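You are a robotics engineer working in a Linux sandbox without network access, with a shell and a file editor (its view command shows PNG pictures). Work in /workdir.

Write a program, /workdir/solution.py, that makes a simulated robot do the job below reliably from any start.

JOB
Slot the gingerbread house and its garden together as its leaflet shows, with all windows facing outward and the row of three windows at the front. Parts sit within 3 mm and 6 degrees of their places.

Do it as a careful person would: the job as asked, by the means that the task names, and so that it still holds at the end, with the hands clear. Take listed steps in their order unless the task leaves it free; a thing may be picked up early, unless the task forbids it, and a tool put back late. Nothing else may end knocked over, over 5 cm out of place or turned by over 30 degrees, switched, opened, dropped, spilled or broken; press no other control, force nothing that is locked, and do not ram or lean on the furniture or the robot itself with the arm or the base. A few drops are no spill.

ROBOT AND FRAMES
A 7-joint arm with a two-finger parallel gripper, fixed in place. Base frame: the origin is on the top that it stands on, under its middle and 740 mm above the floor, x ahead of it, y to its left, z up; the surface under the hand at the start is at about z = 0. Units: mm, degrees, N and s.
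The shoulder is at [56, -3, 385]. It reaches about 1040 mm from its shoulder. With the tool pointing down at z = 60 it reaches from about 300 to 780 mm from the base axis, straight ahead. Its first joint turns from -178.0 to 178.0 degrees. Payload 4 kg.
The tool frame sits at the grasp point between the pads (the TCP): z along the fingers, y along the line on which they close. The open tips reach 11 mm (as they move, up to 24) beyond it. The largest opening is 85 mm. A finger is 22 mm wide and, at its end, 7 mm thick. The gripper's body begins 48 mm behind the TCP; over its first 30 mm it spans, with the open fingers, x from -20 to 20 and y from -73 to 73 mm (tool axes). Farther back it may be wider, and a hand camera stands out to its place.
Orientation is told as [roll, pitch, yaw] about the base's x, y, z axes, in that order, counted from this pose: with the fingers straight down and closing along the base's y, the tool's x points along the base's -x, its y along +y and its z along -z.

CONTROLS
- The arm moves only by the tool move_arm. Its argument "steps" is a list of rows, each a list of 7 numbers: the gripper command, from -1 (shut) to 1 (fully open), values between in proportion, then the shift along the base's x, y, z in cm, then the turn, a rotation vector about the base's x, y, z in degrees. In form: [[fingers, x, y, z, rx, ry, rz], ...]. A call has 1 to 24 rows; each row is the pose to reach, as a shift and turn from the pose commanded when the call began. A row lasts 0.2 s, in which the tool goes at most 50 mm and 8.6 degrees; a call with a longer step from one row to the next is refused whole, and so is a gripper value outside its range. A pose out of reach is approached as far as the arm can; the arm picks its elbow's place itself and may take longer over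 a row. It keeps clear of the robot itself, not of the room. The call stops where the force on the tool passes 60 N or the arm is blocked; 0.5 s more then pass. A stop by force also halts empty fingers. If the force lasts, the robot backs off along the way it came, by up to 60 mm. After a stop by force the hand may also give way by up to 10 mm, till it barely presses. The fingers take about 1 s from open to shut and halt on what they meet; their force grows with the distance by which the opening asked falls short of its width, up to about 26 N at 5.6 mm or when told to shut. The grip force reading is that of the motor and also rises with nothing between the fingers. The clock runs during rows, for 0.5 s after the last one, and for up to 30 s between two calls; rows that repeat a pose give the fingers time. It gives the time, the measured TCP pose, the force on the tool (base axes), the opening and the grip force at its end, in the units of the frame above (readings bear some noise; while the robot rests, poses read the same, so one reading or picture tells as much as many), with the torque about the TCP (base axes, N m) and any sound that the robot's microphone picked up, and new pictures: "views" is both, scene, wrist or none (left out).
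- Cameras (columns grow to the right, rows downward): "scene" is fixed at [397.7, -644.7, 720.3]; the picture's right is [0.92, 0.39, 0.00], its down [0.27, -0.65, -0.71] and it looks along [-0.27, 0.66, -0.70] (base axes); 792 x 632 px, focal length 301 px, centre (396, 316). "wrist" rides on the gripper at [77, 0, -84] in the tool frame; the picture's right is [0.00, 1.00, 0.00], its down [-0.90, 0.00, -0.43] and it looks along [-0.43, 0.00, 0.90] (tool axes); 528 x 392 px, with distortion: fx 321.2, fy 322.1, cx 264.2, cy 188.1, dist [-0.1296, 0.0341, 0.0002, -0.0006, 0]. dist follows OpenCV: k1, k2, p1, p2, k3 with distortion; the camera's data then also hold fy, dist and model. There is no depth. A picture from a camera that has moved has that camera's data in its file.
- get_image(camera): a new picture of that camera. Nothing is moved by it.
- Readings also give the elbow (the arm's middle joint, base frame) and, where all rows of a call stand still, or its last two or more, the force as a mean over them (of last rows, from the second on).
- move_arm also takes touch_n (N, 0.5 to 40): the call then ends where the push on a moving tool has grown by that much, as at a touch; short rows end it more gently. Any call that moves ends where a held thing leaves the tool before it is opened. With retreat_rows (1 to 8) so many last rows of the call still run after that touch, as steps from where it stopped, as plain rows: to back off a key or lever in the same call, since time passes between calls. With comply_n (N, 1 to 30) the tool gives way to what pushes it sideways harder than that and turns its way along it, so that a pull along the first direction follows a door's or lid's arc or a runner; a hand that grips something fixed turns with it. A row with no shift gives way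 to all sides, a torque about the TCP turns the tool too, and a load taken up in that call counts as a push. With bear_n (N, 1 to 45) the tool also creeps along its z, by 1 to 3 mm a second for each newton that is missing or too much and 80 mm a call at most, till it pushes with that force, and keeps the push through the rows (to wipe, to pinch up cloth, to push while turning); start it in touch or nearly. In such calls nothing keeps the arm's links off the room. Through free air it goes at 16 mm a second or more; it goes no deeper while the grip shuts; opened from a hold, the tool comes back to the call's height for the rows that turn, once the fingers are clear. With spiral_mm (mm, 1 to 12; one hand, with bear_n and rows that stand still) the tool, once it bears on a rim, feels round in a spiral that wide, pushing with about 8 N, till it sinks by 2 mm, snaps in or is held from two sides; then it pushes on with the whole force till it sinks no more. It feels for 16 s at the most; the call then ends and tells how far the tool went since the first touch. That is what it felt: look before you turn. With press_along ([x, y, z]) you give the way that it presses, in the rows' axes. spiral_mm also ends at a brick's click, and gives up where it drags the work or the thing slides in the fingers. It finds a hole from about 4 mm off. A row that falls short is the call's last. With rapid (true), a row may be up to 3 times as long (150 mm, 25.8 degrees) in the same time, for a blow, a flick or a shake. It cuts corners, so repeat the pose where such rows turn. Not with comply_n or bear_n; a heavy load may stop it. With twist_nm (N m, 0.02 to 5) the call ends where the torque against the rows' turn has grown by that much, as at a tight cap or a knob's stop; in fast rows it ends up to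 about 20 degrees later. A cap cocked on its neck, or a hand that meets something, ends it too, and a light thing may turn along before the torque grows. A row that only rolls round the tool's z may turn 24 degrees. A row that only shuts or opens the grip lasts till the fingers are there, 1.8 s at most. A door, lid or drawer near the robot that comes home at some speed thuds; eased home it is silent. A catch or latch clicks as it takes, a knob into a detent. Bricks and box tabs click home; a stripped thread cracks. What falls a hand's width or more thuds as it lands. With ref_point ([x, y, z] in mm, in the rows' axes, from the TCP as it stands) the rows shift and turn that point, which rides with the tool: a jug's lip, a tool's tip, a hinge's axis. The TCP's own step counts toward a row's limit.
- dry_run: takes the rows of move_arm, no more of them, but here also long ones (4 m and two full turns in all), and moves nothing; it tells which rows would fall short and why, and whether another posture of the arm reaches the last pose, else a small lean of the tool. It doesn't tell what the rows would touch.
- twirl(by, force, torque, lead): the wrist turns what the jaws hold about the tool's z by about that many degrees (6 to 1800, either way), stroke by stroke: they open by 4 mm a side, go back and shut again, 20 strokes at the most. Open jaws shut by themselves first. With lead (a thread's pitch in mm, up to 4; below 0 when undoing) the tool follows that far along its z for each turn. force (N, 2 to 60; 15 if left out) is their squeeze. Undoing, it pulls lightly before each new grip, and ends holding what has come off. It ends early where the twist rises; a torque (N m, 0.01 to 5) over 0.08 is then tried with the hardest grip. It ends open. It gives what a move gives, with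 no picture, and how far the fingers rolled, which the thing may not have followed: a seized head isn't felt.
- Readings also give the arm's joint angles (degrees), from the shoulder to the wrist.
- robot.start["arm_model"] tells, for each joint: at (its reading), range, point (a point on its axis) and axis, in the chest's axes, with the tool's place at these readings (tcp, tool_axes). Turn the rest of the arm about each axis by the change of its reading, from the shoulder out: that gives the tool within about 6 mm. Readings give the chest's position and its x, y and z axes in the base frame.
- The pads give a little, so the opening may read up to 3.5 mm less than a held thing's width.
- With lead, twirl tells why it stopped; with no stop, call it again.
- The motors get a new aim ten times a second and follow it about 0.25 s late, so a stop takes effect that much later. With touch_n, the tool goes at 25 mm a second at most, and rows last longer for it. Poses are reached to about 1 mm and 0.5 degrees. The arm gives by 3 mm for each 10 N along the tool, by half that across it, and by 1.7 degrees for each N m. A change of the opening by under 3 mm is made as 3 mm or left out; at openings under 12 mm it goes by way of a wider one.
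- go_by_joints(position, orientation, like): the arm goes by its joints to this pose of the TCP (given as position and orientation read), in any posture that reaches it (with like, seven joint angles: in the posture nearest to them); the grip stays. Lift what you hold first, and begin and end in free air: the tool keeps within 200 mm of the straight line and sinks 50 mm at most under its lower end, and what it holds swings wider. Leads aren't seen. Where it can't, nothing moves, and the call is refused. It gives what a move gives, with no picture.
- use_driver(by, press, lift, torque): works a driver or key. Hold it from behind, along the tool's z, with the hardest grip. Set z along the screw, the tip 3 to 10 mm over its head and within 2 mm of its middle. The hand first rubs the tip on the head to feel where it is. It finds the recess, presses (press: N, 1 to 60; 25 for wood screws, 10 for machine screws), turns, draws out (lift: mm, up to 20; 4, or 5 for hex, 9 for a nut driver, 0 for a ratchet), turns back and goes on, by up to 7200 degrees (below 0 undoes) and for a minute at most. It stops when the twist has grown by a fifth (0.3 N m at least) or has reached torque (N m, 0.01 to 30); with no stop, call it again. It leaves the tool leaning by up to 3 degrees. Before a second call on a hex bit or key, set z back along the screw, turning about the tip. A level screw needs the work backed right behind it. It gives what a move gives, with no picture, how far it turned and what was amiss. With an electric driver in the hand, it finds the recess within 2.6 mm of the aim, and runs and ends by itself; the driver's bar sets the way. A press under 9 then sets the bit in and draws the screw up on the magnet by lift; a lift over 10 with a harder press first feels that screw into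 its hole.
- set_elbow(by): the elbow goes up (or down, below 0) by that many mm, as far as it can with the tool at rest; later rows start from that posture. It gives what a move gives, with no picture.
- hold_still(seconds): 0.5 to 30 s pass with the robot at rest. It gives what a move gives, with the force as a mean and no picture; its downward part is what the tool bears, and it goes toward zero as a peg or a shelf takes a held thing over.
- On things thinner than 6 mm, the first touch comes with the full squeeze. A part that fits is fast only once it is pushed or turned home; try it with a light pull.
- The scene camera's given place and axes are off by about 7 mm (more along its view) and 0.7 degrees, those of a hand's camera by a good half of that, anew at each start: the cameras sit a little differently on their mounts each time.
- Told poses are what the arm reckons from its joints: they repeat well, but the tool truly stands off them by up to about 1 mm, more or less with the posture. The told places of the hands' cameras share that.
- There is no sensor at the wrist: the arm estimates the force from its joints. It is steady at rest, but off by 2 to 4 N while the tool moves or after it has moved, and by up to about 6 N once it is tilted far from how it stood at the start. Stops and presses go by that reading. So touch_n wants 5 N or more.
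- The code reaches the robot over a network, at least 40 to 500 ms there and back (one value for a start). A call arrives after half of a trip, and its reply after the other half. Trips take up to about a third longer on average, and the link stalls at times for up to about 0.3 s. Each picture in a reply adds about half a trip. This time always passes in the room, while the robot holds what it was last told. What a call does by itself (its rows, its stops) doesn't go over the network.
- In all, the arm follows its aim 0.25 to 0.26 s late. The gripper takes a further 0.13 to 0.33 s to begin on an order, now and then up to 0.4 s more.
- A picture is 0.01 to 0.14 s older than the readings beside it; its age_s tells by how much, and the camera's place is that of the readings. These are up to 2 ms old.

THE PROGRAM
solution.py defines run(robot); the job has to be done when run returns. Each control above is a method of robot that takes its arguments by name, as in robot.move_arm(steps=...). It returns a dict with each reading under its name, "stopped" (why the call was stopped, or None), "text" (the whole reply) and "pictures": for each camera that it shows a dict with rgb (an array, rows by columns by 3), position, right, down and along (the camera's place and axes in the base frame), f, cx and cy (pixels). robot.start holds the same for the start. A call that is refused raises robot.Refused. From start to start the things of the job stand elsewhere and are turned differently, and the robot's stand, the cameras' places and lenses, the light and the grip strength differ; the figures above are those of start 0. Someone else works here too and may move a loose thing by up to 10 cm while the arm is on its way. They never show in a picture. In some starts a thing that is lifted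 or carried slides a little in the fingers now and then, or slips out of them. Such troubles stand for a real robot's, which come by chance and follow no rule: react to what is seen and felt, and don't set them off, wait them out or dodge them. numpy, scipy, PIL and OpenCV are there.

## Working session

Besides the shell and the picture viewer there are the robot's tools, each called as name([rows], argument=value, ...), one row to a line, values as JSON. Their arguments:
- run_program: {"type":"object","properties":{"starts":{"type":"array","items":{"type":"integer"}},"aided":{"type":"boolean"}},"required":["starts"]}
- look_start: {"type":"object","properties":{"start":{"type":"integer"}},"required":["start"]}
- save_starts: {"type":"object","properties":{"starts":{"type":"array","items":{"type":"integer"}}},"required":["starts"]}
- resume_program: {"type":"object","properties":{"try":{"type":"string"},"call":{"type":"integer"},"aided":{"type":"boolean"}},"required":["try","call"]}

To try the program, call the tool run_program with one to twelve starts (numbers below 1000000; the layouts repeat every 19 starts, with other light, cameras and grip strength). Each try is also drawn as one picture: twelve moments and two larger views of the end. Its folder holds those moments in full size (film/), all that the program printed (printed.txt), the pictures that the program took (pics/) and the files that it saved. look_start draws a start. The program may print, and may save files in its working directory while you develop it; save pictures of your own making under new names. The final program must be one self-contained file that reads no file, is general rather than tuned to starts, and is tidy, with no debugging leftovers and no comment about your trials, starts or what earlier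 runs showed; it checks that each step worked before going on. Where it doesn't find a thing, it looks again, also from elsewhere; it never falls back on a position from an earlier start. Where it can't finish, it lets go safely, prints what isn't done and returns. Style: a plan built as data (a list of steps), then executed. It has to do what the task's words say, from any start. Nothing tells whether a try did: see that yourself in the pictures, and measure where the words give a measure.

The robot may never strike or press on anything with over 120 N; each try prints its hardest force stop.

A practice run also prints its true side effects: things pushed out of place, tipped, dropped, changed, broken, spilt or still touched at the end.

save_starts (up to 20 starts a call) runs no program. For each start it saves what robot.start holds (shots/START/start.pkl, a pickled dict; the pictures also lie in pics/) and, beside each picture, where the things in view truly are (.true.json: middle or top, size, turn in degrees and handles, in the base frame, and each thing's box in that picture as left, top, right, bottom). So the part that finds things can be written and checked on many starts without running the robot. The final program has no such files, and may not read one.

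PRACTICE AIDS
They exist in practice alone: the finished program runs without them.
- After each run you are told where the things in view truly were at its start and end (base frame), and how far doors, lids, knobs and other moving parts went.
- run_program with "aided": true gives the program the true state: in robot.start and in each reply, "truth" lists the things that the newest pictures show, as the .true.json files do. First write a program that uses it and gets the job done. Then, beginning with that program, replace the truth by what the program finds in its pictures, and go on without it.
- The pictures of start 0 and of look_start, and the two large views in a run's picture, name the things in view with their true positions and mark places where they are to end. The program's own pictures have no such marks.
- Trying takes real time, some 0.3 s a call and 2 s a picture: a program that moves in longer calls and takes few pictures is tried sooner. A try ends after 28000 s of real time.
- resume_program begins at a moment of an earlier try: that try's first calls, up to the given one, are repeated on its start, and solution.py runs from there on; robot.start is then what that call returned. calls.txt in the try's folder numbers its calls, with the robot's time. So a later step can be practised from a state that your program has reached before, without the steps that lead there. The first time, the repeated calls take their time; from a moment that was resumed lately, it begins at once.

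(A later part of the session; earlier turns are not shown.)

```bash
cd /workdir; wc -l src/*; cat src/a_frames* src/b_shapes*
```

```text
  102 src/a_frames.py
  283 src/b_shapes.py
   96 src/c_search.py
  210 src/c_vision.py
  116 src/d_parts.py
  115 src/e_arm.py
  136 src/f_room.py
  205 src/g_scout.py
  275 src/h_builder.py
 1538 total
"""Slot the gingerbread house and its garden together as the leaflet shows.

Every part has a 3-D model. The models are fitted to the hand camera's pictures to find the parts,
to see how a part sits in the fingers, and to line it up with its slot. PLAN lists the steps.
Lengths are in mm and angles in degrees; a pose is a 4 x 4 matrix.
"""
from dataclasses import dataclass, field
from functools import cache, cached_property
from itertools import permutations, product

import cv2
import numpy as np
from scipy.ndimage import gaussian_filter1d
from scipy.optimize import least_squares
from scipy.spatial.transform import Rotation

# ---------------------------------------------------------------- poses

X, Y, Z = np.eye(3)


def shift(*offset):
    pose = np.eye(4)
    pose[:3, 3] = np.ravel(offset)
    return pose


def turn(vector):
    pose = np.eye(4)
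    pose[:3, :3] = Rotation.from_rotvec(np.array(vector, float), degrees=True).as_matrix()
    return pose


def frame(origin, x, z):
    pose = shift(origin)
    pose[:3, :3] = np.column_stack([x, np.cross(z, x), z])
    return pose


def motion(six):
    return shift(six[:3]) @ turn(six[3:])


def six_of(pose):
    return np.r_[pose[:3, 3], Rotation.from_matrix(pose[:3, :3]).as_rotvec(degrees=True)]


def inv(pose):
    return np.linalg.inv(pose)


def apply(pose, points):
    return np.asarray(points, float) @ pose[:3, :3].T + pose[:3, 3]


def unit(vectors):
    return vectors / np.maximum(np.linalg.norm(vectors, axis=-1, keepdims=True), 1e-9)


def norm(vectors):
    return np.linalg.norm(vectors, axis=-1)


def heading(vector):
    return np.degrees(np.arctan2(vector[1], vector[0]))


def angle(a, b):
    return np.degrees(np.arccos(np.clip(unit(a) @ unit(b), -1, 1)))


def blend(a, b, share):
    """The pose that lies this share of the way from a to b."""
    return a @ motion(six_of(inv(a) @ b) * share)


def covariance(spread):
    """The spread of a pose is given as six deviations (shift, then turn) or as a covariance."""
    return np.diag(np.square(spread)) if np.ndim(spread) == 1 else spread


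def about(pivot, spread):
    """The covariance, in a thing's own axes, of a spread that is told in the axes of a pivot."""
    slopes = np.array([six_of(pivot @ motion(d / 100) @ inv(pivot)) * 100 for d in np.eye(6)])
    return slopes.T @ covariance(spread) @ slopes


TOOL_DOWN = turn(180 * Y)


def tool_pose(reply):
    pose = shift(reply['position'])
    pose[:3, :3] = Rotation.from_euler('xyz', reply['orientation'], degrees=True).as_matrix()
    return pose @ TOOL_DOWN


def told_mount(reply):
    """The hand camera's pose on the tool, as the robot tells it."""
    picture = reply['pictures']['wrist']
    return motion(six_of(inv(tool_pose(reply)) @ frame(picture['position'], picture['right'], picture['along'])))


# ---------------------------------------------------------------- shapes

# Colours as ranges of hue (degrees), saturation and value.
COLOURS = dict(
    ginger=((18, 30), (.54, .95), (.12, 1)),
    chocolate=((12, 27), (.25, .66), (.06, .62)),
    icing=((-180, 180), (0, .17), (.45, 1)),
    piping=((-180, 180), (0, .45), (.3, 1)),
    pane=((33, 60), (.25, .9), (.45, 1)),
    amber=((25, 52), (.12, 1), (.3, 1)),
    red=((-10, 11), (.5, 1), (.15, 1)),
    fir=((94, 125), (.4, 1), (.1, 1)),
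    lime=((66, 86), (.4, 1), (.2, 1)),
    wafer=((30, 44), (.38, .75), (.15, 1)),
    cream=((30, 62), (.1, .72), (.12, 1)),
    black=((-180, 180), (0, .4), (0, .33)),
    hollow=((-180, 180), (0, 1), (0, .45)),
    dull=((-180, 180), (0, .3), (.1, .7)),
    wood=((34, 54), (.17, .38), (.25, 1)),
    table=((195, 225), (.25, 1), (.1, 1)),
)
COLOUR_INDEX = {name: i for i, name in enumerate(COLOURS)}
PIPING, UNKNOWN = COLOUR_INDEX['piping'], len(COLOURS)     # piping is too thin for its edges to be found
UPRIGHT = turn(90 * X)


def oblong(x0, x1, y0, y1, radius=0):
    """An anticlockwise outline, with rounded corners if asked."""
    corners = [(x1, y1), (x0, y1), (x0, y0), (x1, y0)]
    if not radius:
        return np.array(corners, float)
    inward = [(-1, -1), (1, -1), (1, 1), (-1, 1)]
    arcs = np.radians(np.linspace(0, 90, 5) + 90 * np.arange(4)[:, None])
    rims = np.stack([np.cos(arcs), np.sin(arcs)], -1)
    return (np.array(corners)[:, None] + radius * (np.array(inward)[:, None] + rims)).reshape(-1, 2)


def centred(width, depth, radius=0, x=0, y=0):
    return oblong(x - width / 2, x + width / 2, y - depth / 2, y + depth / 2, radius)


def circle(diameter, x=0, y=0):
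    around = np.linspace(0, 2 * np.pi, 32, endpoint=False)
    return np.c_[np.cos(around), np.sin(around)] * diameter / 2 + [x, y]


def mirrored(half):
    """A whole outline from its right half, given from the bottom up."""
    return np.array(half + [(-x, y) for x, y in half[::-1] if x], float)


def at_height(outline, z):
    return np.c_[outline, np.full(len(outline), z)]


def band(low, high, colour):
    return [([np.array([low[i - 1], low[i], high[i], high[i - 1]])], colour) for i in range(len(low))]


def slab(outline, z0, z1, colour, holes=(), lining=None):
    """The faces of an outline drawn out along z. A face is its loops and its colour."""
    loops = [outline] + [hole[::-1] for hole in holes]
    faces = [([at_height(loop, z1) for loop in loops], colour), ([at_height(loop, z0)[::-1] for loop in loops], colour)]
    for loop in loops:
        faces += band(at_height(loop, z0), at_height(loop, z1), colour if loop is outline else lining or colour)
    return faces


def loft(*levels):
    """The faces over a row of (outline, z, colour up to the next level)."""
    rings = [at_height(outline, z) for outline, z, _ in levels]
    faces = [([rings[0][::-1]], levels[0][2]), ([rings[-1]], levels[-1][2])]
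    for low, high, level in zip(rings, rings[1:], levels):
        faces += band(low, high, level[2])
    return faces


def lathe(*levels):
    return loft(*[(circle(diameter), z, colour) for diameter, z, colour in levels])


def patch(outline, z, colour):
    return [([at_height(outline, z)], colour)]


def pitted(outline, z0, z1, colour, holes, floor):
    """A slab with holes that are dark inside."""
    return slab(outline, z0, z1, colour, holes, 'hollow') + [face for hole in holes for face in patch(hole, floor, 'hollow')]


def moved(pose, faces):
    return [([apply(pose, loop) for loop in loops], colour) for loops, colour in faces]


def plate(half, colour, trim=()):
    """An upright plate, 8 thick, with its trim towards -y."""
    return moved(UPRIGHT, slab(mirrored(half), -4, 4, colour) + list(trim))


def window(x0, x1, z0, z1, face=4):
    return slab(oblong(x0, x1, z0, z1), face, face + .75, 'piping') + patch(oblong(x0, x1, z0, z1), face + .8, 'pane')


def bead(x0, x1, z0, z1):
    """A line of icing on both faces of a plate."""
    return slab(oblong(x0, x1, z0, z1), -4.6, 4.6, 'piping')


class Shape:
    """Flat coloured faces, with points strewn along their edges and over their surface."""

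    def __init__(self, faces):
        self.colour = np.array([COLOUR_INDEX[colour] for _, colour in faces])
        outer = [loops[0] for loops, _ in faces]
        twice_area = np.array([np.cross(loop, np.roll(loop, -1, 0)).sum(0) for loop in outer])
        self.normal, self.area = unit(twice_area), norm(twice_area) / 2
        self.origin = np.array([loop.mean(0) for loop in outer])
        first = unit(np.array([loop[1] - loop[0] for loop in outer]))
        self.axes = np.stack([first, np.cross(self.normal, first)], 1)
        self.sides = np.zeros((len(faces), max(sum(map(len, loops)) for loops, _ in faces), 2, 2), 'f4')
        edges = {}
        for f, (loops, _) in enumerate(faces):
            ends = np.concatenate([np.stack([loop, np.roll(loop, -1, 0)], 1) for loop in loops])
            self.sides[f, :len(ends)] = (ends - self.origin[f]) @ self.axes[f].T
            for a, b in np.round(ends, 3):
                edges.setdefault((tuple(b), tuple(a)), [None, None])[1] = f
                edges.setdefault((tuple(a), tuple(b)), [None, None])[0] = f
        self.extent = np.abs(self.sides).max((1, 2))
        corners = np.concatenate(outer)
        self.low, self.high = corners.min(0), corners.max(0)
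        self.middle, self.radius = (self.low + self.high) / 2, norm(self.high - self.low) / 2
        self.round = np.ptp(norm(corners[np.argsort(-norm(corners[:, :2]))[:32], :2])) < .01 and len(faces) > 90
        self._strew_edges([(a, b, f, f if g is None else g) for (a, b), (f, g) in edges.items()
                           if f is not None and (g is None or a < b) and self.colour[f] != PIPING])
        self._strew_surface()

    def _strew_edges(self, edges):
        a, b = np.array([e[0] for e in edges]), np.array([e[1] for e in edges])
        counts = np.ceil(norm(b - a) / max(1, self.radius / 100)).astype(int)
        self.edge = np.repeat(np.arange(len(edges)), counts)
        share = np.concatenate([(np.arange(n) + .5) / n for n in counts])
        self.step = ((b - a) / counts[:, None])[self.edge]
        self.point = a[self.edge] + share[:, None] * (b - a)[self.edge]
        self.beside = np.array([e[2:] for e in edges])[self.edge]
        self.rank = np.arange(len(share)) * .618034 % 1

    def _strew_surface(self):
        random = np.random.default_rng(0)
        chance = self.extent.prod(1)
        face = random.choice(len(chance), 3000, p=chance / chance.sum())
        flat = random.uniform(-1, 1, (len(face), 2)) * self.extent[face]
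        inside = self._encloses(face, flat)
        face, flat = face[inside], flat[inside]
        points = self.origin[face] + np.einsum('nk,nkj->nj', flat, self.axes[face])
        bare = self.trace(points + 500 * self.normal[face], -self.normal[face])[1] == face
        self.spot, self.spot_face = points[bare], face[bare]
        self.cloud = np.r_[self.point[self.rank < .3], self.spot[:int(self.area.sum() / 60)]]

    def _encloses(self, face, flat):
        (x0, y0), (x1, y1) = (self.sides[face] - flat[:, None, None].astype('f4')).transpose(2, 3, 0, 1)
        return (((y0 > 0) != (y1 > 0)) & ((x0 * y1 > x1 * y0) == (y1 > y0))).sum(1) % 2 == 1

    def trace(self, eye, rays):
        """How far each ray goes (in its own lengths) and which face it meets, or inf and -1."""
        eye = np.atleast_2d(eye)
        slope = rays @ self.normal.T
        reach = ((self.origin * self.normal).sum(1) - eye @ self.normal.T) / np.minimum(slope, -1e-9)
        u, v = [eye @ axis.T - (self.origin * axis).sum(1) + reach * (rays @ axis.T) for axis in self.axes.swapaxes(0, 1)]
        ray, face = np.nonzero((slope < 0) & (reach > 0) & (abs(u) <= self.extent[:, 0]) & (abs(v) <= self.extent[:, 1]))
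        inside = self._encloses(face, np.c_[u[ray, face], v[ray, face]])
        order = np.argsort(-reach[ray, face][inside])
        ray, face = ray[inside][order], face[inside][order]
        distance, met = np.full(len(rays), np.inf), np.full(len(rays), -1)
        distance[ray], met[ray] = reach[ray, face], face
        return distance, met


BASE_TOP = 24
SLOPE = 38
RACK_FLOOR, RACK_TOP = 5, 16
GROOVES = (130, 35, -55, -130)
STRIP_HOLES = (-50, 0, 50)


def base_shape():
    holes = [centred(9, 51, x=-54, y=39), centred(9, 51, x=54, y=39), centred(39, 21, x=-21, y=-25.5),
             centred(23, 9, x=26, y=-19.5), centred(21, 9, x=-82, y=-59), centred(31, 9, x=-20, y=-97),
             centred(31, 9, x=48, y=-97), circle(10, 100, -51), circle(23, 94, -93)]
    faces = pitted(centred(231.8, 229.8, 12), 12, BASE_TOP, 'ginger', holes, 12) + slab(centred(254, 254), 0, 11.5, 'dull')
    for k in range(4):
        faces += slab(centred(24.2, 11.2, x=26, y=-35.5 - 14 * k), BASE_TOP, BASE_TOP + .5, 'icing')
    return Shape(faces)


def rack_shape():
    faces = slab(centred(319, 309), 0, RACK_FLOOR, 'wood')
    for y, side in product(GROOVES, (-9.7, 9.7)):
        faces += slab(centred(319, 9.5, y=y + side), RACK_FLOOR, RACK_TOP, 'wood')
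    return Shape(faces)


def gable_shape():
    half = [(23, 0), (25, 2), (25, 11.5), (66, 11.5), (66, 55.3), (62, 61.3), (56, 61.3), (53, 57.3), (53, 36), (44, 36),
            (44, 129.5), (36.4, 135.4), (42, 142.6), (42.1, 146.1), (34.3, 152.1), (31, 151.1), (25.4, 143.8), (6, 158.8),
            (6, 177.5), (4.5, 179)]
    return Shape(plate(half, 'ginger', [face for z in range(25, 122, 16) for face in bead(-36, 36, z - .8, z + .8)]))


def wall_shape(trim):
    return Shape(plate([(47.3, 0), (49.3, 2), (49.3, 24.6), (58.9, 24.6), (58.9, 2), (60.9, 0), (73.9, 0), (73.9, 108.7)],
                       'ginger', trim))


def roof_shape():
    outline = oblong(-80, 80, -42, 29, 4)
    outline = np.r_[outline[:5], [(39, 29), (39, 38.3), (-39, 38.3), (-39, 29)], outline[5:]]
    faces = slab(outline, 0, 8, 'chocolate', [centred(10, 16, x=x) for x in (-54, 54)])
    faces += slab(oblong(-36, 36, 35.5, 39.4), 8, 9.6, 'icing')
    faces += moved(frame((0, 0, 0), Y, X), slab(np.array([(-21.4, 8), (17.5, 8), (-8.4, 26.8)]), -16, 16, 'ginger'))
    return Shape(faces + moved(shift(0, -21.4, 8) @ turn(55.3 * X), window(-11.6, 11.6, 3.3, 19.6, 0)))


def stack_shape():
    return Shape(slab(centred(24, 28, 2), 0, 18, 'ginger') + pitted(centred(27.2, 31.2, 2.3), 18, 29, 'icing', [circle(12.8)], 18.1))


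def bay_shape():
    body = centred(38, 20, 1.5)
    faces = loft((centred(35, 17, .5), 0, 'ginger'), (body, 1.5, 'ginger'), (body, 53.5, 'icing'), (body, 55.8, 'icing'))
    return Shape(faces + moved(UPRIGHT, window(-16.5, 16.5, 21.1, 47, 10)))


def door_shape():
    return Shape(plate([(10, 0), (11, 1), (11, 11.5), (14, 11.5), (14, 57.4), (10, 64.7), (3.8, 67.7)], 'red',
                       [face for z0, z1 in ((17.6, 34.4), (40.5, 57.3)) for face in
                        slab(oblong(-8.4, 8.4, z0, z1), 4, 4.6, 'piping', [oblong(-7.5, 7.5, z0 + .9, z1 - .9)])]))


def railing_shape():
    half = [(14, 0), (15, 1), (15, 11.5), (24.9, 11.5), (24.9, 33.5), (20, 39.2), (15, 34.3), (10, 39.2), (5, 34.3), (0, 39.2)]
    return Shape(plate(half, 'chocolate', [face for x in range(-20, 21, 10) for face in bead(x - .8, x + .8, 13.4, 35.8)]))


def strip_shape():
    return Shape(pitted(centred(140, 40), 0, 17, 'wood', [circle(12, x) for x in STRIP_HOLES], RACK_FLOOR))


def leaflet_shape():
    return Shape(moved(shift(6 * Z) @ turn(60 * X), slab(oblong(-210, 210, 0, 297), -2, 0, 'icing')))


SHAPES = dict(
    base=base_shape(), rack=rack_shape(), strip=strip_shape(), leaflet=leaflet_shape(), gable=gable_shape(),
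    roof=roof_shape(), stack=stack_shape(), bay=bay_shape(), door=door_shape(), railing=railing_shape(),
    front_wall=wall_shape([face for x in (-32, 0, 32) for face in window(x - 11.8, x + 11.8, 69, 98.2)]
                          + slab(oblong(-46, 46, 62.8, 64.4), 4, 5.2, 'piping')),
    back_wall=wall_shape(window(-14.8, 14.8, 68.3, 96.7) + window(-31.8, 31.8, 4.6, 55.2)),
    trunk=Shape(plate([(9, 0), (10.3, 1.3), (10.3, 24.5), (24.8, 34), (26.9, 52.1), (18.8, 69.8), (6.6, 75.7), (4.7, 72.8),
                       (4.7, 42.8)], 'fir')),
    crown=Shape(plate([(4.7, 20.4), (4.7, 2), (6.7, 0), (17.8, 0), (25.6, 10.6), (26.8, 28.3), (18.8, 48.2), (6, 58)], 'lime')),
    pot=Shape(lathe((9, 0, 'wafer'), (12, 1.5, 'wafer'), (12, 28.7, 'cream'), (9, 30.2, 'cream'))
              + patch(circle(6.6), 30.3, 'chocolate')),
    pillar_box=Shape(lathe((19.4, 0, 'red'), (21.5, 1, 'red'), (21.5, 33.5, 'hollow'), (21.5, 37, 'red'), (21.5, 45.3, 'red'),
                           (24.9, 45.6, 'red'), (20, 48.6, 'red'), (13, 50.8, 'red'), (2, 52, 'red'))),
    lamp=Shape(lathe((7, 0, 'black'), (8.8, 1, 'black'), (8.8, 78.7, 'amber'), (16.9, 78.9, 'amber'), (21.9, 93.2, 'black'),
                     (1, 100, 'black'))),
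)


def fingertip(width):
    """How far the tips reach beyond the TCP at this opening."""
    return np.sqrt(57 ** 2 - (width / 2 - 5.2) ** 2) - 32.7


def hand_boxes(width):
    """The hand as boxes in the tool frame: x0, x1, y0, y1, z0, z1. The fingers come first, from their tips up."""
    tip, y = fingertip(width), width / 2
    finger = [(-11, 11, y, y + 7.5, tip - 37.5, tip), (-8, 8, y + 7, y + 15, tip - 37.5, tip - 5),
              (-16, 16, y, y + 33, tip - 53, tip - 36), (-20, 20, min(y, 18), y + 45 - .3 * y, tip - 72, tip - 52),
              (-20, 20, 0, 64 + .28 * y, -100, -48)]
    boxes = [box for x0, x1, y0, y1, z0, z1 in finger for box in ((x0, x1, y0, y1, z0, z1), (x0, x1, -y1, -y0, z0, z1))]
    return np.array(boxes + [(-60, -28, -22, 22, -127, -78), (38, 104, -19, 19, -124, -76), (30, 93, -52, 52, -183, -123),
                             (-50, 50, -50, 50, -360, -96)], float)
```

```bash
cd /workdir; cat src/c_vision* src/c_search*
```

```text
# ---------------------------------------------------------------- vision

def colour_maps(rgb):
    """For each colour, how well each pixel agrees with it (0 to 1)."""
    hue, saturation, value = cv2.cvtColor(cv2.GaussianBlur(rgb.astype('f4') / 255, (0, 0), .6), cv2.COLOR_RGB2HSV).transpose(2, 0, 1)
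    maps = []
    for hues, saturations, values in COLOURS.values():
        off = abs((hue - np.mean(hues) + 180) % 360 - 180) - (hues[1] - hues[0]) / 2
        error = (np.maximum(off, 0) / (3 + .6 / (saturation * value + .02))) ** 2
        error += ((saturation - np.clip(saturation, *saturations)) / .07) ** 2
        error += ((value - np.clip(value, *values)) / .07) ** 2
        maps.append(np.exp(-error / 2))
    return np.round(255 * np.array(maps)).astype('u1')


class View:
    """A picture from the hand's camera, with the tool's pose and the fingers as they were."""

    def __init__(self, reply, mount):
        picture = reply['pictures']['wrist']
        self.rgb = np.ascontiguousarray(picture['rgb'][..., :3], 'u1')
        self.size = np.array(self.rgb.shape[1::-1])
        self.lens = np.array([[picture['f'], 0, picture['cx']], [0, picture['fy'], picture['cy']], [0, 0, 1]], float)
        self.distortion = np.array(picture['dist'], float)
        self.tool = tool_pose(reply)
        self.camera = self.tool @ mount
        self.maps = colour_maps(self.rgb)
        self.free = self._free_of_fingers(reply['width'])

    def _free_of_fingers(self, width):
        free = np.zeros(self.rgb.shape[:2], 'u1')
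        free[4:-4, 4:-4] = 1
        for box in hand_boxes(width)[:8]:
            corners = apply(self.tool, list(product(*box.reshape(3, 2))))
            pairs = np.linspace(corners[:, None], corners[None], 4).reshape(-1, 3)
            cv2.fillConvexPoly(free, cv2.convexHull(np.round(self.project(pairs)).astype('i4')), 0)
        return free > 0

    def project(self, points):
        local = (points - self.camera[:3, 3]) @ self.camera[:3, :3]
        flat = local[..., :2] / np.maximum(local[..., 2:], 1e-3)
        square = np.minimum((flat ** 2).sum(-1, keepdims=True), 2)
        k1, k2, p1, p2, k3 = self.distortion
        flat = flat * (1 + square * (k1 + square * (k2 + square * k3)) + 2 * np.clip(flat, -2, 2) @ [[p2], [p1]])
        return (flat + square * [p2, p1]) * np.diag(self.lens)[:2] + self.lens[:2, 2]

    def rays(self, pixels):
        flat = cv2.undistortPoints(np.array(pixels, float).reshape(-1, 1, 2), self.lens, self.distortion)[:, 0]
        return unit(np.c_[flat, np.ones(len(flat))]) @ self.camera[:3, :3].T

    def cell(self, pixels):
        columns_rows = np.clip(np.round(pixels), 0, self.size - 1).astype(int)
        return columns_rows[..., 1], columns_rows[..., 0]

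    def shows(self, pixels):
        return self.free[self.cell(pixels)]

    def agreement(self, colour, pixels):
        return self.maps[(colour, *self.cell(pixels))] / np.float32(255)

    def trace(self, rays, scene):
        """What the rays would meet among the (shape, pose) pairs: distance, which pair, colour and normal."""
        eye, count = self.camera[:3, 3], len(rays)
        distance, which, colour, normal = np.full(count, np.inf), np.full(count, -1), np.full(count, UNKNOWN), 0 * rays
        for i, (shape, pose) in enumerate(scene):
            near = np.flatnonzero(norm(np.cross(rays, apply(pose, shape.middle) - eye)) < shape.radius)
            if len(near):
                reach, face = shape.trace(apply(inv(pose), eye), rays[near] @ pose[:3, :3])
                first = reach < distance[near]
                near, face = near[first], face[first]
                distance[near], which[near], colour[near] = reach[first], i, shape.colour[face]
                normal[near] = shape.normal[face] @ pose[:3, :3].T
        return distance, which, colour, normal


@dataclass
class Fit:
    pose: np.ndarray
    edges: float = 0            # share of the edges due in the pictures that are there
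    colours: float = 0          # share of the surface that has its colour
    count: int = 0              # edge points due in the pictures
    spread: np.ndarray = None   # covariance of the pose, in the thing's own axes

    @property
    def quality(self):
        return self.edges ** 1.5 * self.colours ** .5 * min(1, self.count / 16)


def due_edges(view, shape, pose, others):
    """Edge points that the picture should show.

    Gives their index, pixel and direction across; for both sides the colour and slope; and which way is outward.
    """
    eye = view.camera[:3, 3]
    facing = ((apply(inv(pose), eye) - shape.origin) * shape.normal).sum(1)[shape.beside] > 0
    normals, colours = shape.normal[shape.beside] @ pose[:3, :3].T, shape.colour[shape.beside]
    marked = (normals.prod(1).sum(1) < .82) | (colours[:, 0] != colours[:, 1]) | (shape.beside[:, 0] == shape.beside[:, 1])
    points = apply(pose, shape.point)
    pixels = view.project(points)
    along = view.project(apply(pose, shape.point + shape.step)) - pixels
    index = np.flatnonzero(facing.any(1) & (marked | ~facing.all(1)) & (shape.rank < norm(along) / 3) & view.shows(pixels))
    index = index[np.argsort(shape.rank[index] / norm(along[index]))[:700]]
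    if not len(index):
        return None
    pixels, across = pixels[index], unit(along[index]) @ [[0, -1], [1, 0]]
    sides = pixels + 1.3 * np.array([across, -across])
    rays = np.r_[unit(points[index] - eye), view.rays(sides)]
    distance, which, colour, normal = [a.reshape(3, len(index), *a.shape[1:]) for a in view.trace(rays, [(shape, pose)] + others)]
    colour, normal = np.where(colour[1:] == PIPING, UNKNOWN, colour[1:]), normal[1:]
    own = (colour == colours[index].T) & ((normal * normals[index].swapaxes(0, 1)).sum(2) > .9)
    crease = facing[index].all(1) & (shape.beside[index, 0] != shape.beside[index, 1])
    plain = np.where(crease, own.all(0), ((colour == colours[index].T) & facing[index].T).any(0))
    contrast = (colour[0] != colour[1]) | (normal.prod(0).sum(1) < .82)
    keep = plain & contrast & (distance[0] > norm(points[index] - eye) - .4) & view.shows(sides).all(0)
    outward = (which[2] == 0) * 1. - (which[1] == 0)
    return (index[keep], pixels[keep], across[keep], colour[:, keep], normal[:, keep, 2], outward[keep]) if keep.any() else None


def find_edges(view, pixels, across, colour, upward, span):
    """The best few steps in the picture across each edge point: their offsets and how well they fit."""
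    offsets = np.arange(-span - 2, span + 2.1, .5)
    line = pixels[:, None] + offsets[:, None] * across[:, None]
    lanes = [(line + k * (across @ [[0, 1], [-1, 0]])[:, None]).astype('f4') for k in (-.8, .8)]
    profile = np.mean([cv2.remap(view.rgb, lane, None, cv2.INTER_CUBIC, borderMode=cv2.BORDER_REPLICATE) for lane in lanes], 0)
    gradient = gaussian_filter1d(profile, 1.4, axis=1, order=1, mode='nearest') * 2
    strength = norm(gradient)
    before, here, after = strength[:, 3:-5], strength[:, 4:-4], strength[:, 5:-3]
    line, weight = line[:, 4:-4], here ** 2 / (here ** 2 + 8 ** 2) * (here > before) * (here >= after)
    for side, sign in ((0, 1), (1, -1)):
        known = (colour[side] != UNKNOWN)[:, None]
        expected = np.minimum(colour[side], colour[1 - side]) if not known.all() else colour[side]
        expected = np.where(known, colour[side][:, None], expected[:, None])
        agreement = np.max([view.agreement(expected, line + sign * k * across[:, None]) for k in (1.5, 3)], 0)
        weight *= np.where(known, .06 + .94 * agreement, 1 - .6 * agreement)
    brighter = gradient[:, 4:-4].sum(2) * np.where(colour[0] == colour[1], np.round(upward[0] - upward[1]), 0)[:, None]
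    weight *= np.where(brighter < 0, .15, 1) * (.4 + .6 * here / (here.max(1, keepdims=True) + 1e-6)) * view.shows(line)
    peak = offsets[4:-4] + .25 * np.clip((before - after) / np.minimum(before - 2 * here + after, -1e-6), -1, 1)
    best = np.argsort(-weight, 1)[:, :3]
    return np.take_along_axis(peak, best, 1), np.take_along_axis(weight, best, 1)


def colour_share(views, shape, pose, others):
    """How well the pictures show the shape's colours. A small patch of colour counts for more than its size."""
    points, colour = apply(pose, shape.spot[:600]), shape.colour[shape.spot_face[:600]]
    area, agreed = np.zeros((2, UNKNOWN))
    for view in views:
        sight, pixels = points - view.camera[:3, 3], view.project(points)
        distance, _, _, normal = view.trace(unit(sight), [(shape, pose)] + others)
        weight = view.shows(pixels) * (abs(distance - norm(sight)) < .1) * (normal * unit(sight)).sum(1) ** 2
        area += np.bincount(colour, weight, UNKNOWN)
        agreed += np.bincount(colour, weight * view.agreement(colour, pixels), UNKNOWN)
    boost = (area + .15 * area.sum() + 1) ** -.5
    return float(agreed @ boost / (area @ boost + 1e-6))


def trim_contrast(view, shape, pose):
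    """How many times brighter the picture is where the shape's front has its raised trim than beside it."""
    spots = shape.spot[shape.normal[shape.spot_face, 1] < -.9]
    green = view.rgb[view.cell(view.project(apply(pose, spots)))][:, 1]
    trim = spots[:, 1] < np.percentile(spots[:, 1], 80) - .2
    return np.median(green[trim]) / (np.median(green[~trim]) + 1)


def fit(views, shape, start, spread, others=(), spans=(8, 3), prior=None):
    """Move a shape till its edges lie on those in the pictures.

    spread is how far it may be from the prior pose (or the start): six deviations or a covariance, in its own axes.
    Wide spans (pixels) heed the outline alone. A seventh unknown lets blur widen or narrow it a little.
    """
    others, pose = list(others), start
    prior = start if prior is None else prior
    stiffness = np.eye(7) / .25 ** 2
    stiffness[:6, :6] = np.linalg.inv(covariance(spread))
    for span in spans:
        found = []
        for view in views:
            due = due_edges(view, shape, pose, others)
            if due:
                index, pixels, across, colour, upward, outward = due
                slopes = [((view.project(apply(pose @ motion(d), shape.point[index])) - pixels) * across).sum(1) * 100
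                          for d in np.eye(6) / 100]
                scale = view.lens[0, 0] / norm(apply(pose, shape.point[index]) - view.camera[:3, 3])
                shared = np.bincount(shape.edge[index])[shape.edge[index]] / 2 + .5
                variance = .2 ** 2 + shared * (.1 ** 2 + (.08 * scale) ** 2)
                found.append((np.column_stack(slopes + [outward]), variance, (.3 + (colour[0] != colour[1])) / shared ** .5,
                              *find_edges(view, pixels, across, colour, upward, span)))
        if not found:
            return Fit(start)
        slopes, variance, worth, offsets, weights = [np.concatenate(column) for column in zip(*found)]
        weights *= (slopes[:, 6:] != 0) | (span < 10)
        pull, step = stiffness @ np.r_[six_of(inv(pose) @ prior), 0], np.zeros(7)
        for width in np.geomspace(span / 2, .5, 14):
            miss = offsets - (slopes @ step)[:, None]
            belief = weights / (1 + (miss / width) ** 2 / 3) ** 3
            belief /= belief.sum(1, keepdims=True) + .06
            information = slopes.T @ (slopes * (belief.sum(1) / variance)[:, None]) + stiffness
            step = np.linalg.solve(information, slopes.T @ ((belief * offsets).sum(1) / variance) + pull)
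        pose = pose @ motion(step[:6])
    there = np.minimum(1, 3 * (weights * (abs(offsets - (slopes @ step)[:, None]) < 1.2)).max(1))
    return Fit(pose, float(np.average(there, weights=worth)), colour_share(views, shape, pose, others),
               len(there), np.linalg.inv(information)[:6, :6])


def hunt(views, shape, pose, spread, others, tries=16):
    """The best of many fits that begin here and there within the spread."""
    steps = np.random.default_rng(0).normal(size=(tries, 6)) * np.linspace(0, 1.2, tries)[:, None]
    return max((fit(views, shape, pose @ motion(np.linalg.cholesky(covariance(spread)) @ step), spread, others, (10, 4, 2), pose)
                for step in steps), key=lambda found: found.quality)


# ---------------------------------------------------------------- finding things

def spin(points, yaws):
    """Points turned about the vertical, for many turns at once."""
    cos, sin = np.cos(np.radians(yaws)), np.sin(np.radians(yaws))
    x, y, z = np.moveaxis(points, -1, 0)
    return np.stack(np.broadcast_arrays(cos * x - sin * y, sin * x + cos * y, z), -1)


def place_of(pose):
    return np.r_[pose[:2, 3], heading(pose[:3, 0])]


class Finder:
    """Looks for a shape that rests in a given way, by its colours. A place is x, y and yaw.

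    For each way of looking at the shape it keeps some points on it and some just outside its outline.
    """

    SIGHTS = np.concatenate([spin(np.array([np.sin(lean), 0, np.cos(lean)]), np.linspace(0, 360, count, endpoint=False))
                             for lean, count in ((0, 1), (.35, 6), (.7, 12), (1.05, 12))])
    INSIDE, OUTSIDE = 40, 24

    def __init__(self, shape, rest, floor=0, on_table=True):
        self.shape, self.rest, self.on_table = shape, rest, on_table
        self.random = np.random.default_rng(0)
        rim = self.random.permutation(len(shape.point))[:700]
        around = shape.point[rim] + ((5 if on_table else 2.5) + shape.radius / 80) * unit(shape.normal[shape.beside[rim]].sum(1))
        points = np.r_[shape.spot[:500], around]
        colours = shape.colour[np.r_[shape.spot_face[:500], shape.beside[rim, 0]]]
        outside, above = np.arange(len(points)) >= len(points) - len(rim), apply(rest, points)[:, 2] > floor
        chosen = []
        for sight in self.SIGHTS @ rest[:3, :3]:
            distance = shape.trace(points + 500 * sight, np.tile(-sight, (len(points), 1)))[0]
            seen = np.flatnonzero(~outside & above & (abs(distance - 500) < .1))
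            chance = np.bincount(colours[seen])[colours[seen]] ** -.4 * (shape.normal[shape.spot_face[seen]] @ sight) ** 2
            chosen.append(np.r_[self.random.choice(seen, self.INSIDE, p=chance / chance.sum()),
                                np.resize(np.flatnonzero(outside & above & (distance == np.inf)), self.OUTSIDE)])
        self.points, self.colour = apply(rest, points)[np.array(chosen)].astype('f4'), colours[np.array(chosen)]
        self.middle = apply(rest, shape.middle)

    def likeness(self, views, places):
        """How well the pictures suit each place: the shape's own colours within its outline, others around it."""
        origins, inside = at_height(places[:, :2], 0), np.arange(self.INSIDE + self.OUTSIDE) < self.INSIDE
        groups = np.c_[inside, ~inside].astype('f4')
        agreed, counted = np.zeros((2, len(places), 2))
        for view in views:
            near = np.flatnonzero((abs(view.project(origins + self.middle[2] * Z) / view.size - .5) < .55).all(1))
            sight = ((spin(view.camera[:3, 3] - origins[near], -places[near, 2]) - self.middle) @ self.SIGHTS.T).argmax(1)
            pixels = view.project(spin(self.points[sight], places[near, 2:]) + origins[near, None])
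            shown, agreement = view.shows(pixels), abs(~inside - view.agreement(self.colour[sight], pixels))
            if self.on_table:
                table = view.agreement(COLOUR_INDEX['table'], pixels[:, ~inside])
                agreement[:, ~inside] = np.maximum(table, .25 * agreement[:, ~inside])
            agreed[near] += (agreement * shown) @ groups
            counted[near] += shown @ groups
        return (((agreed + 1.5) / (counted + 6)) ** (.6, .9 if self.on_table else .35)).prod(1)

    def guesses(self, view, allowed):
        """Likely places from one picture, found by putting points of the shape on pixels of their colour."""
        points, colours = self.points[:, :self.INSIDE].reshape(-1, 3), self.colour[:, :self.INSIDE].ravel()
        places, eye = [np.zeros((0, 3))], view.camera[:3, 3]
        to_table = cv2.distanceTransform((view.maps[COLOUR_INDEX['table']] < 128).astype('u1'), cv2.DIST_L2, 3)
        usable = view.free & ((to_table < self.shape.radius * view.lens[0, 0] / eye[2]) | (not self.on_table))
        for colour in np.unique(colours):
            mask = (view.maps[colour] > 127) & usable
            if mask.any():
                _, blobs, stats, _ = cv2.connectedComponentsWithStats(mask.astype('u1'))
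                chance = (stats[blobs[mask], cv2.CC_STAT_AREA] + 10.) ** -.6
                count = int(min(8 * chance.sum() + 1, 2500))
                rays = view.rays(self.random.choice(np.argwhere(mask)[:, ::-1], count, p=chance / chance.sum()))
                yaws = self.random.uniform(-180, 180, count)
                anchors = spin(self.random.choice(points[colours == colour], count), yaws)
                spots = eye + rays * (anchors[:, 2:] - eye[2]) / np.minimum(rays[:, 2:], -.05) - anchors
                places.append(np.c_[spots[:, :2], yaws])
        places = np.concatenate(places)
        return self.sift([view], places[allowed(places[:, :2])], 20)

    def sift(self, views, places, count):
        """The best of these places, no two of them alike."""
        places, best = places[np.argsort(-self.likeness(views, places))], []
        while len(places) and len(best) < count:
            best.append(places[0])
            apart, turned = norm(places[:, :2] - places[0, :2]), abs((places[:, 2] - places[0, 2] + 180) % 360 - 180)
            places = places[(apart > 8 + self.shape.radius / 4) | ((turned > 40) & (not self.shape.round))]
        return np.reshape(best, (-1, 3))

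    def best(self, views, places, keep, roam=1.):
        """The likeliest poses at or around these places."""
        size = roam * np.array([2 + self.shape.radius / 15] * 2 + [12])
        for count, scale in ((40, 1), (30, .7), (20, .5), (12, .3), (10, .2), (10, .1)):
            places = self.sift(views, places, count)
            places = np.concatenate([places] + [places + self.random.normal(size=places.shape) * size * scale for _ in range(14)])
        return [shift(x, y, 0) @ turn(yaw * Z) @ self.rest for x, y, yaw in self.sift(views, places, keep)]
```

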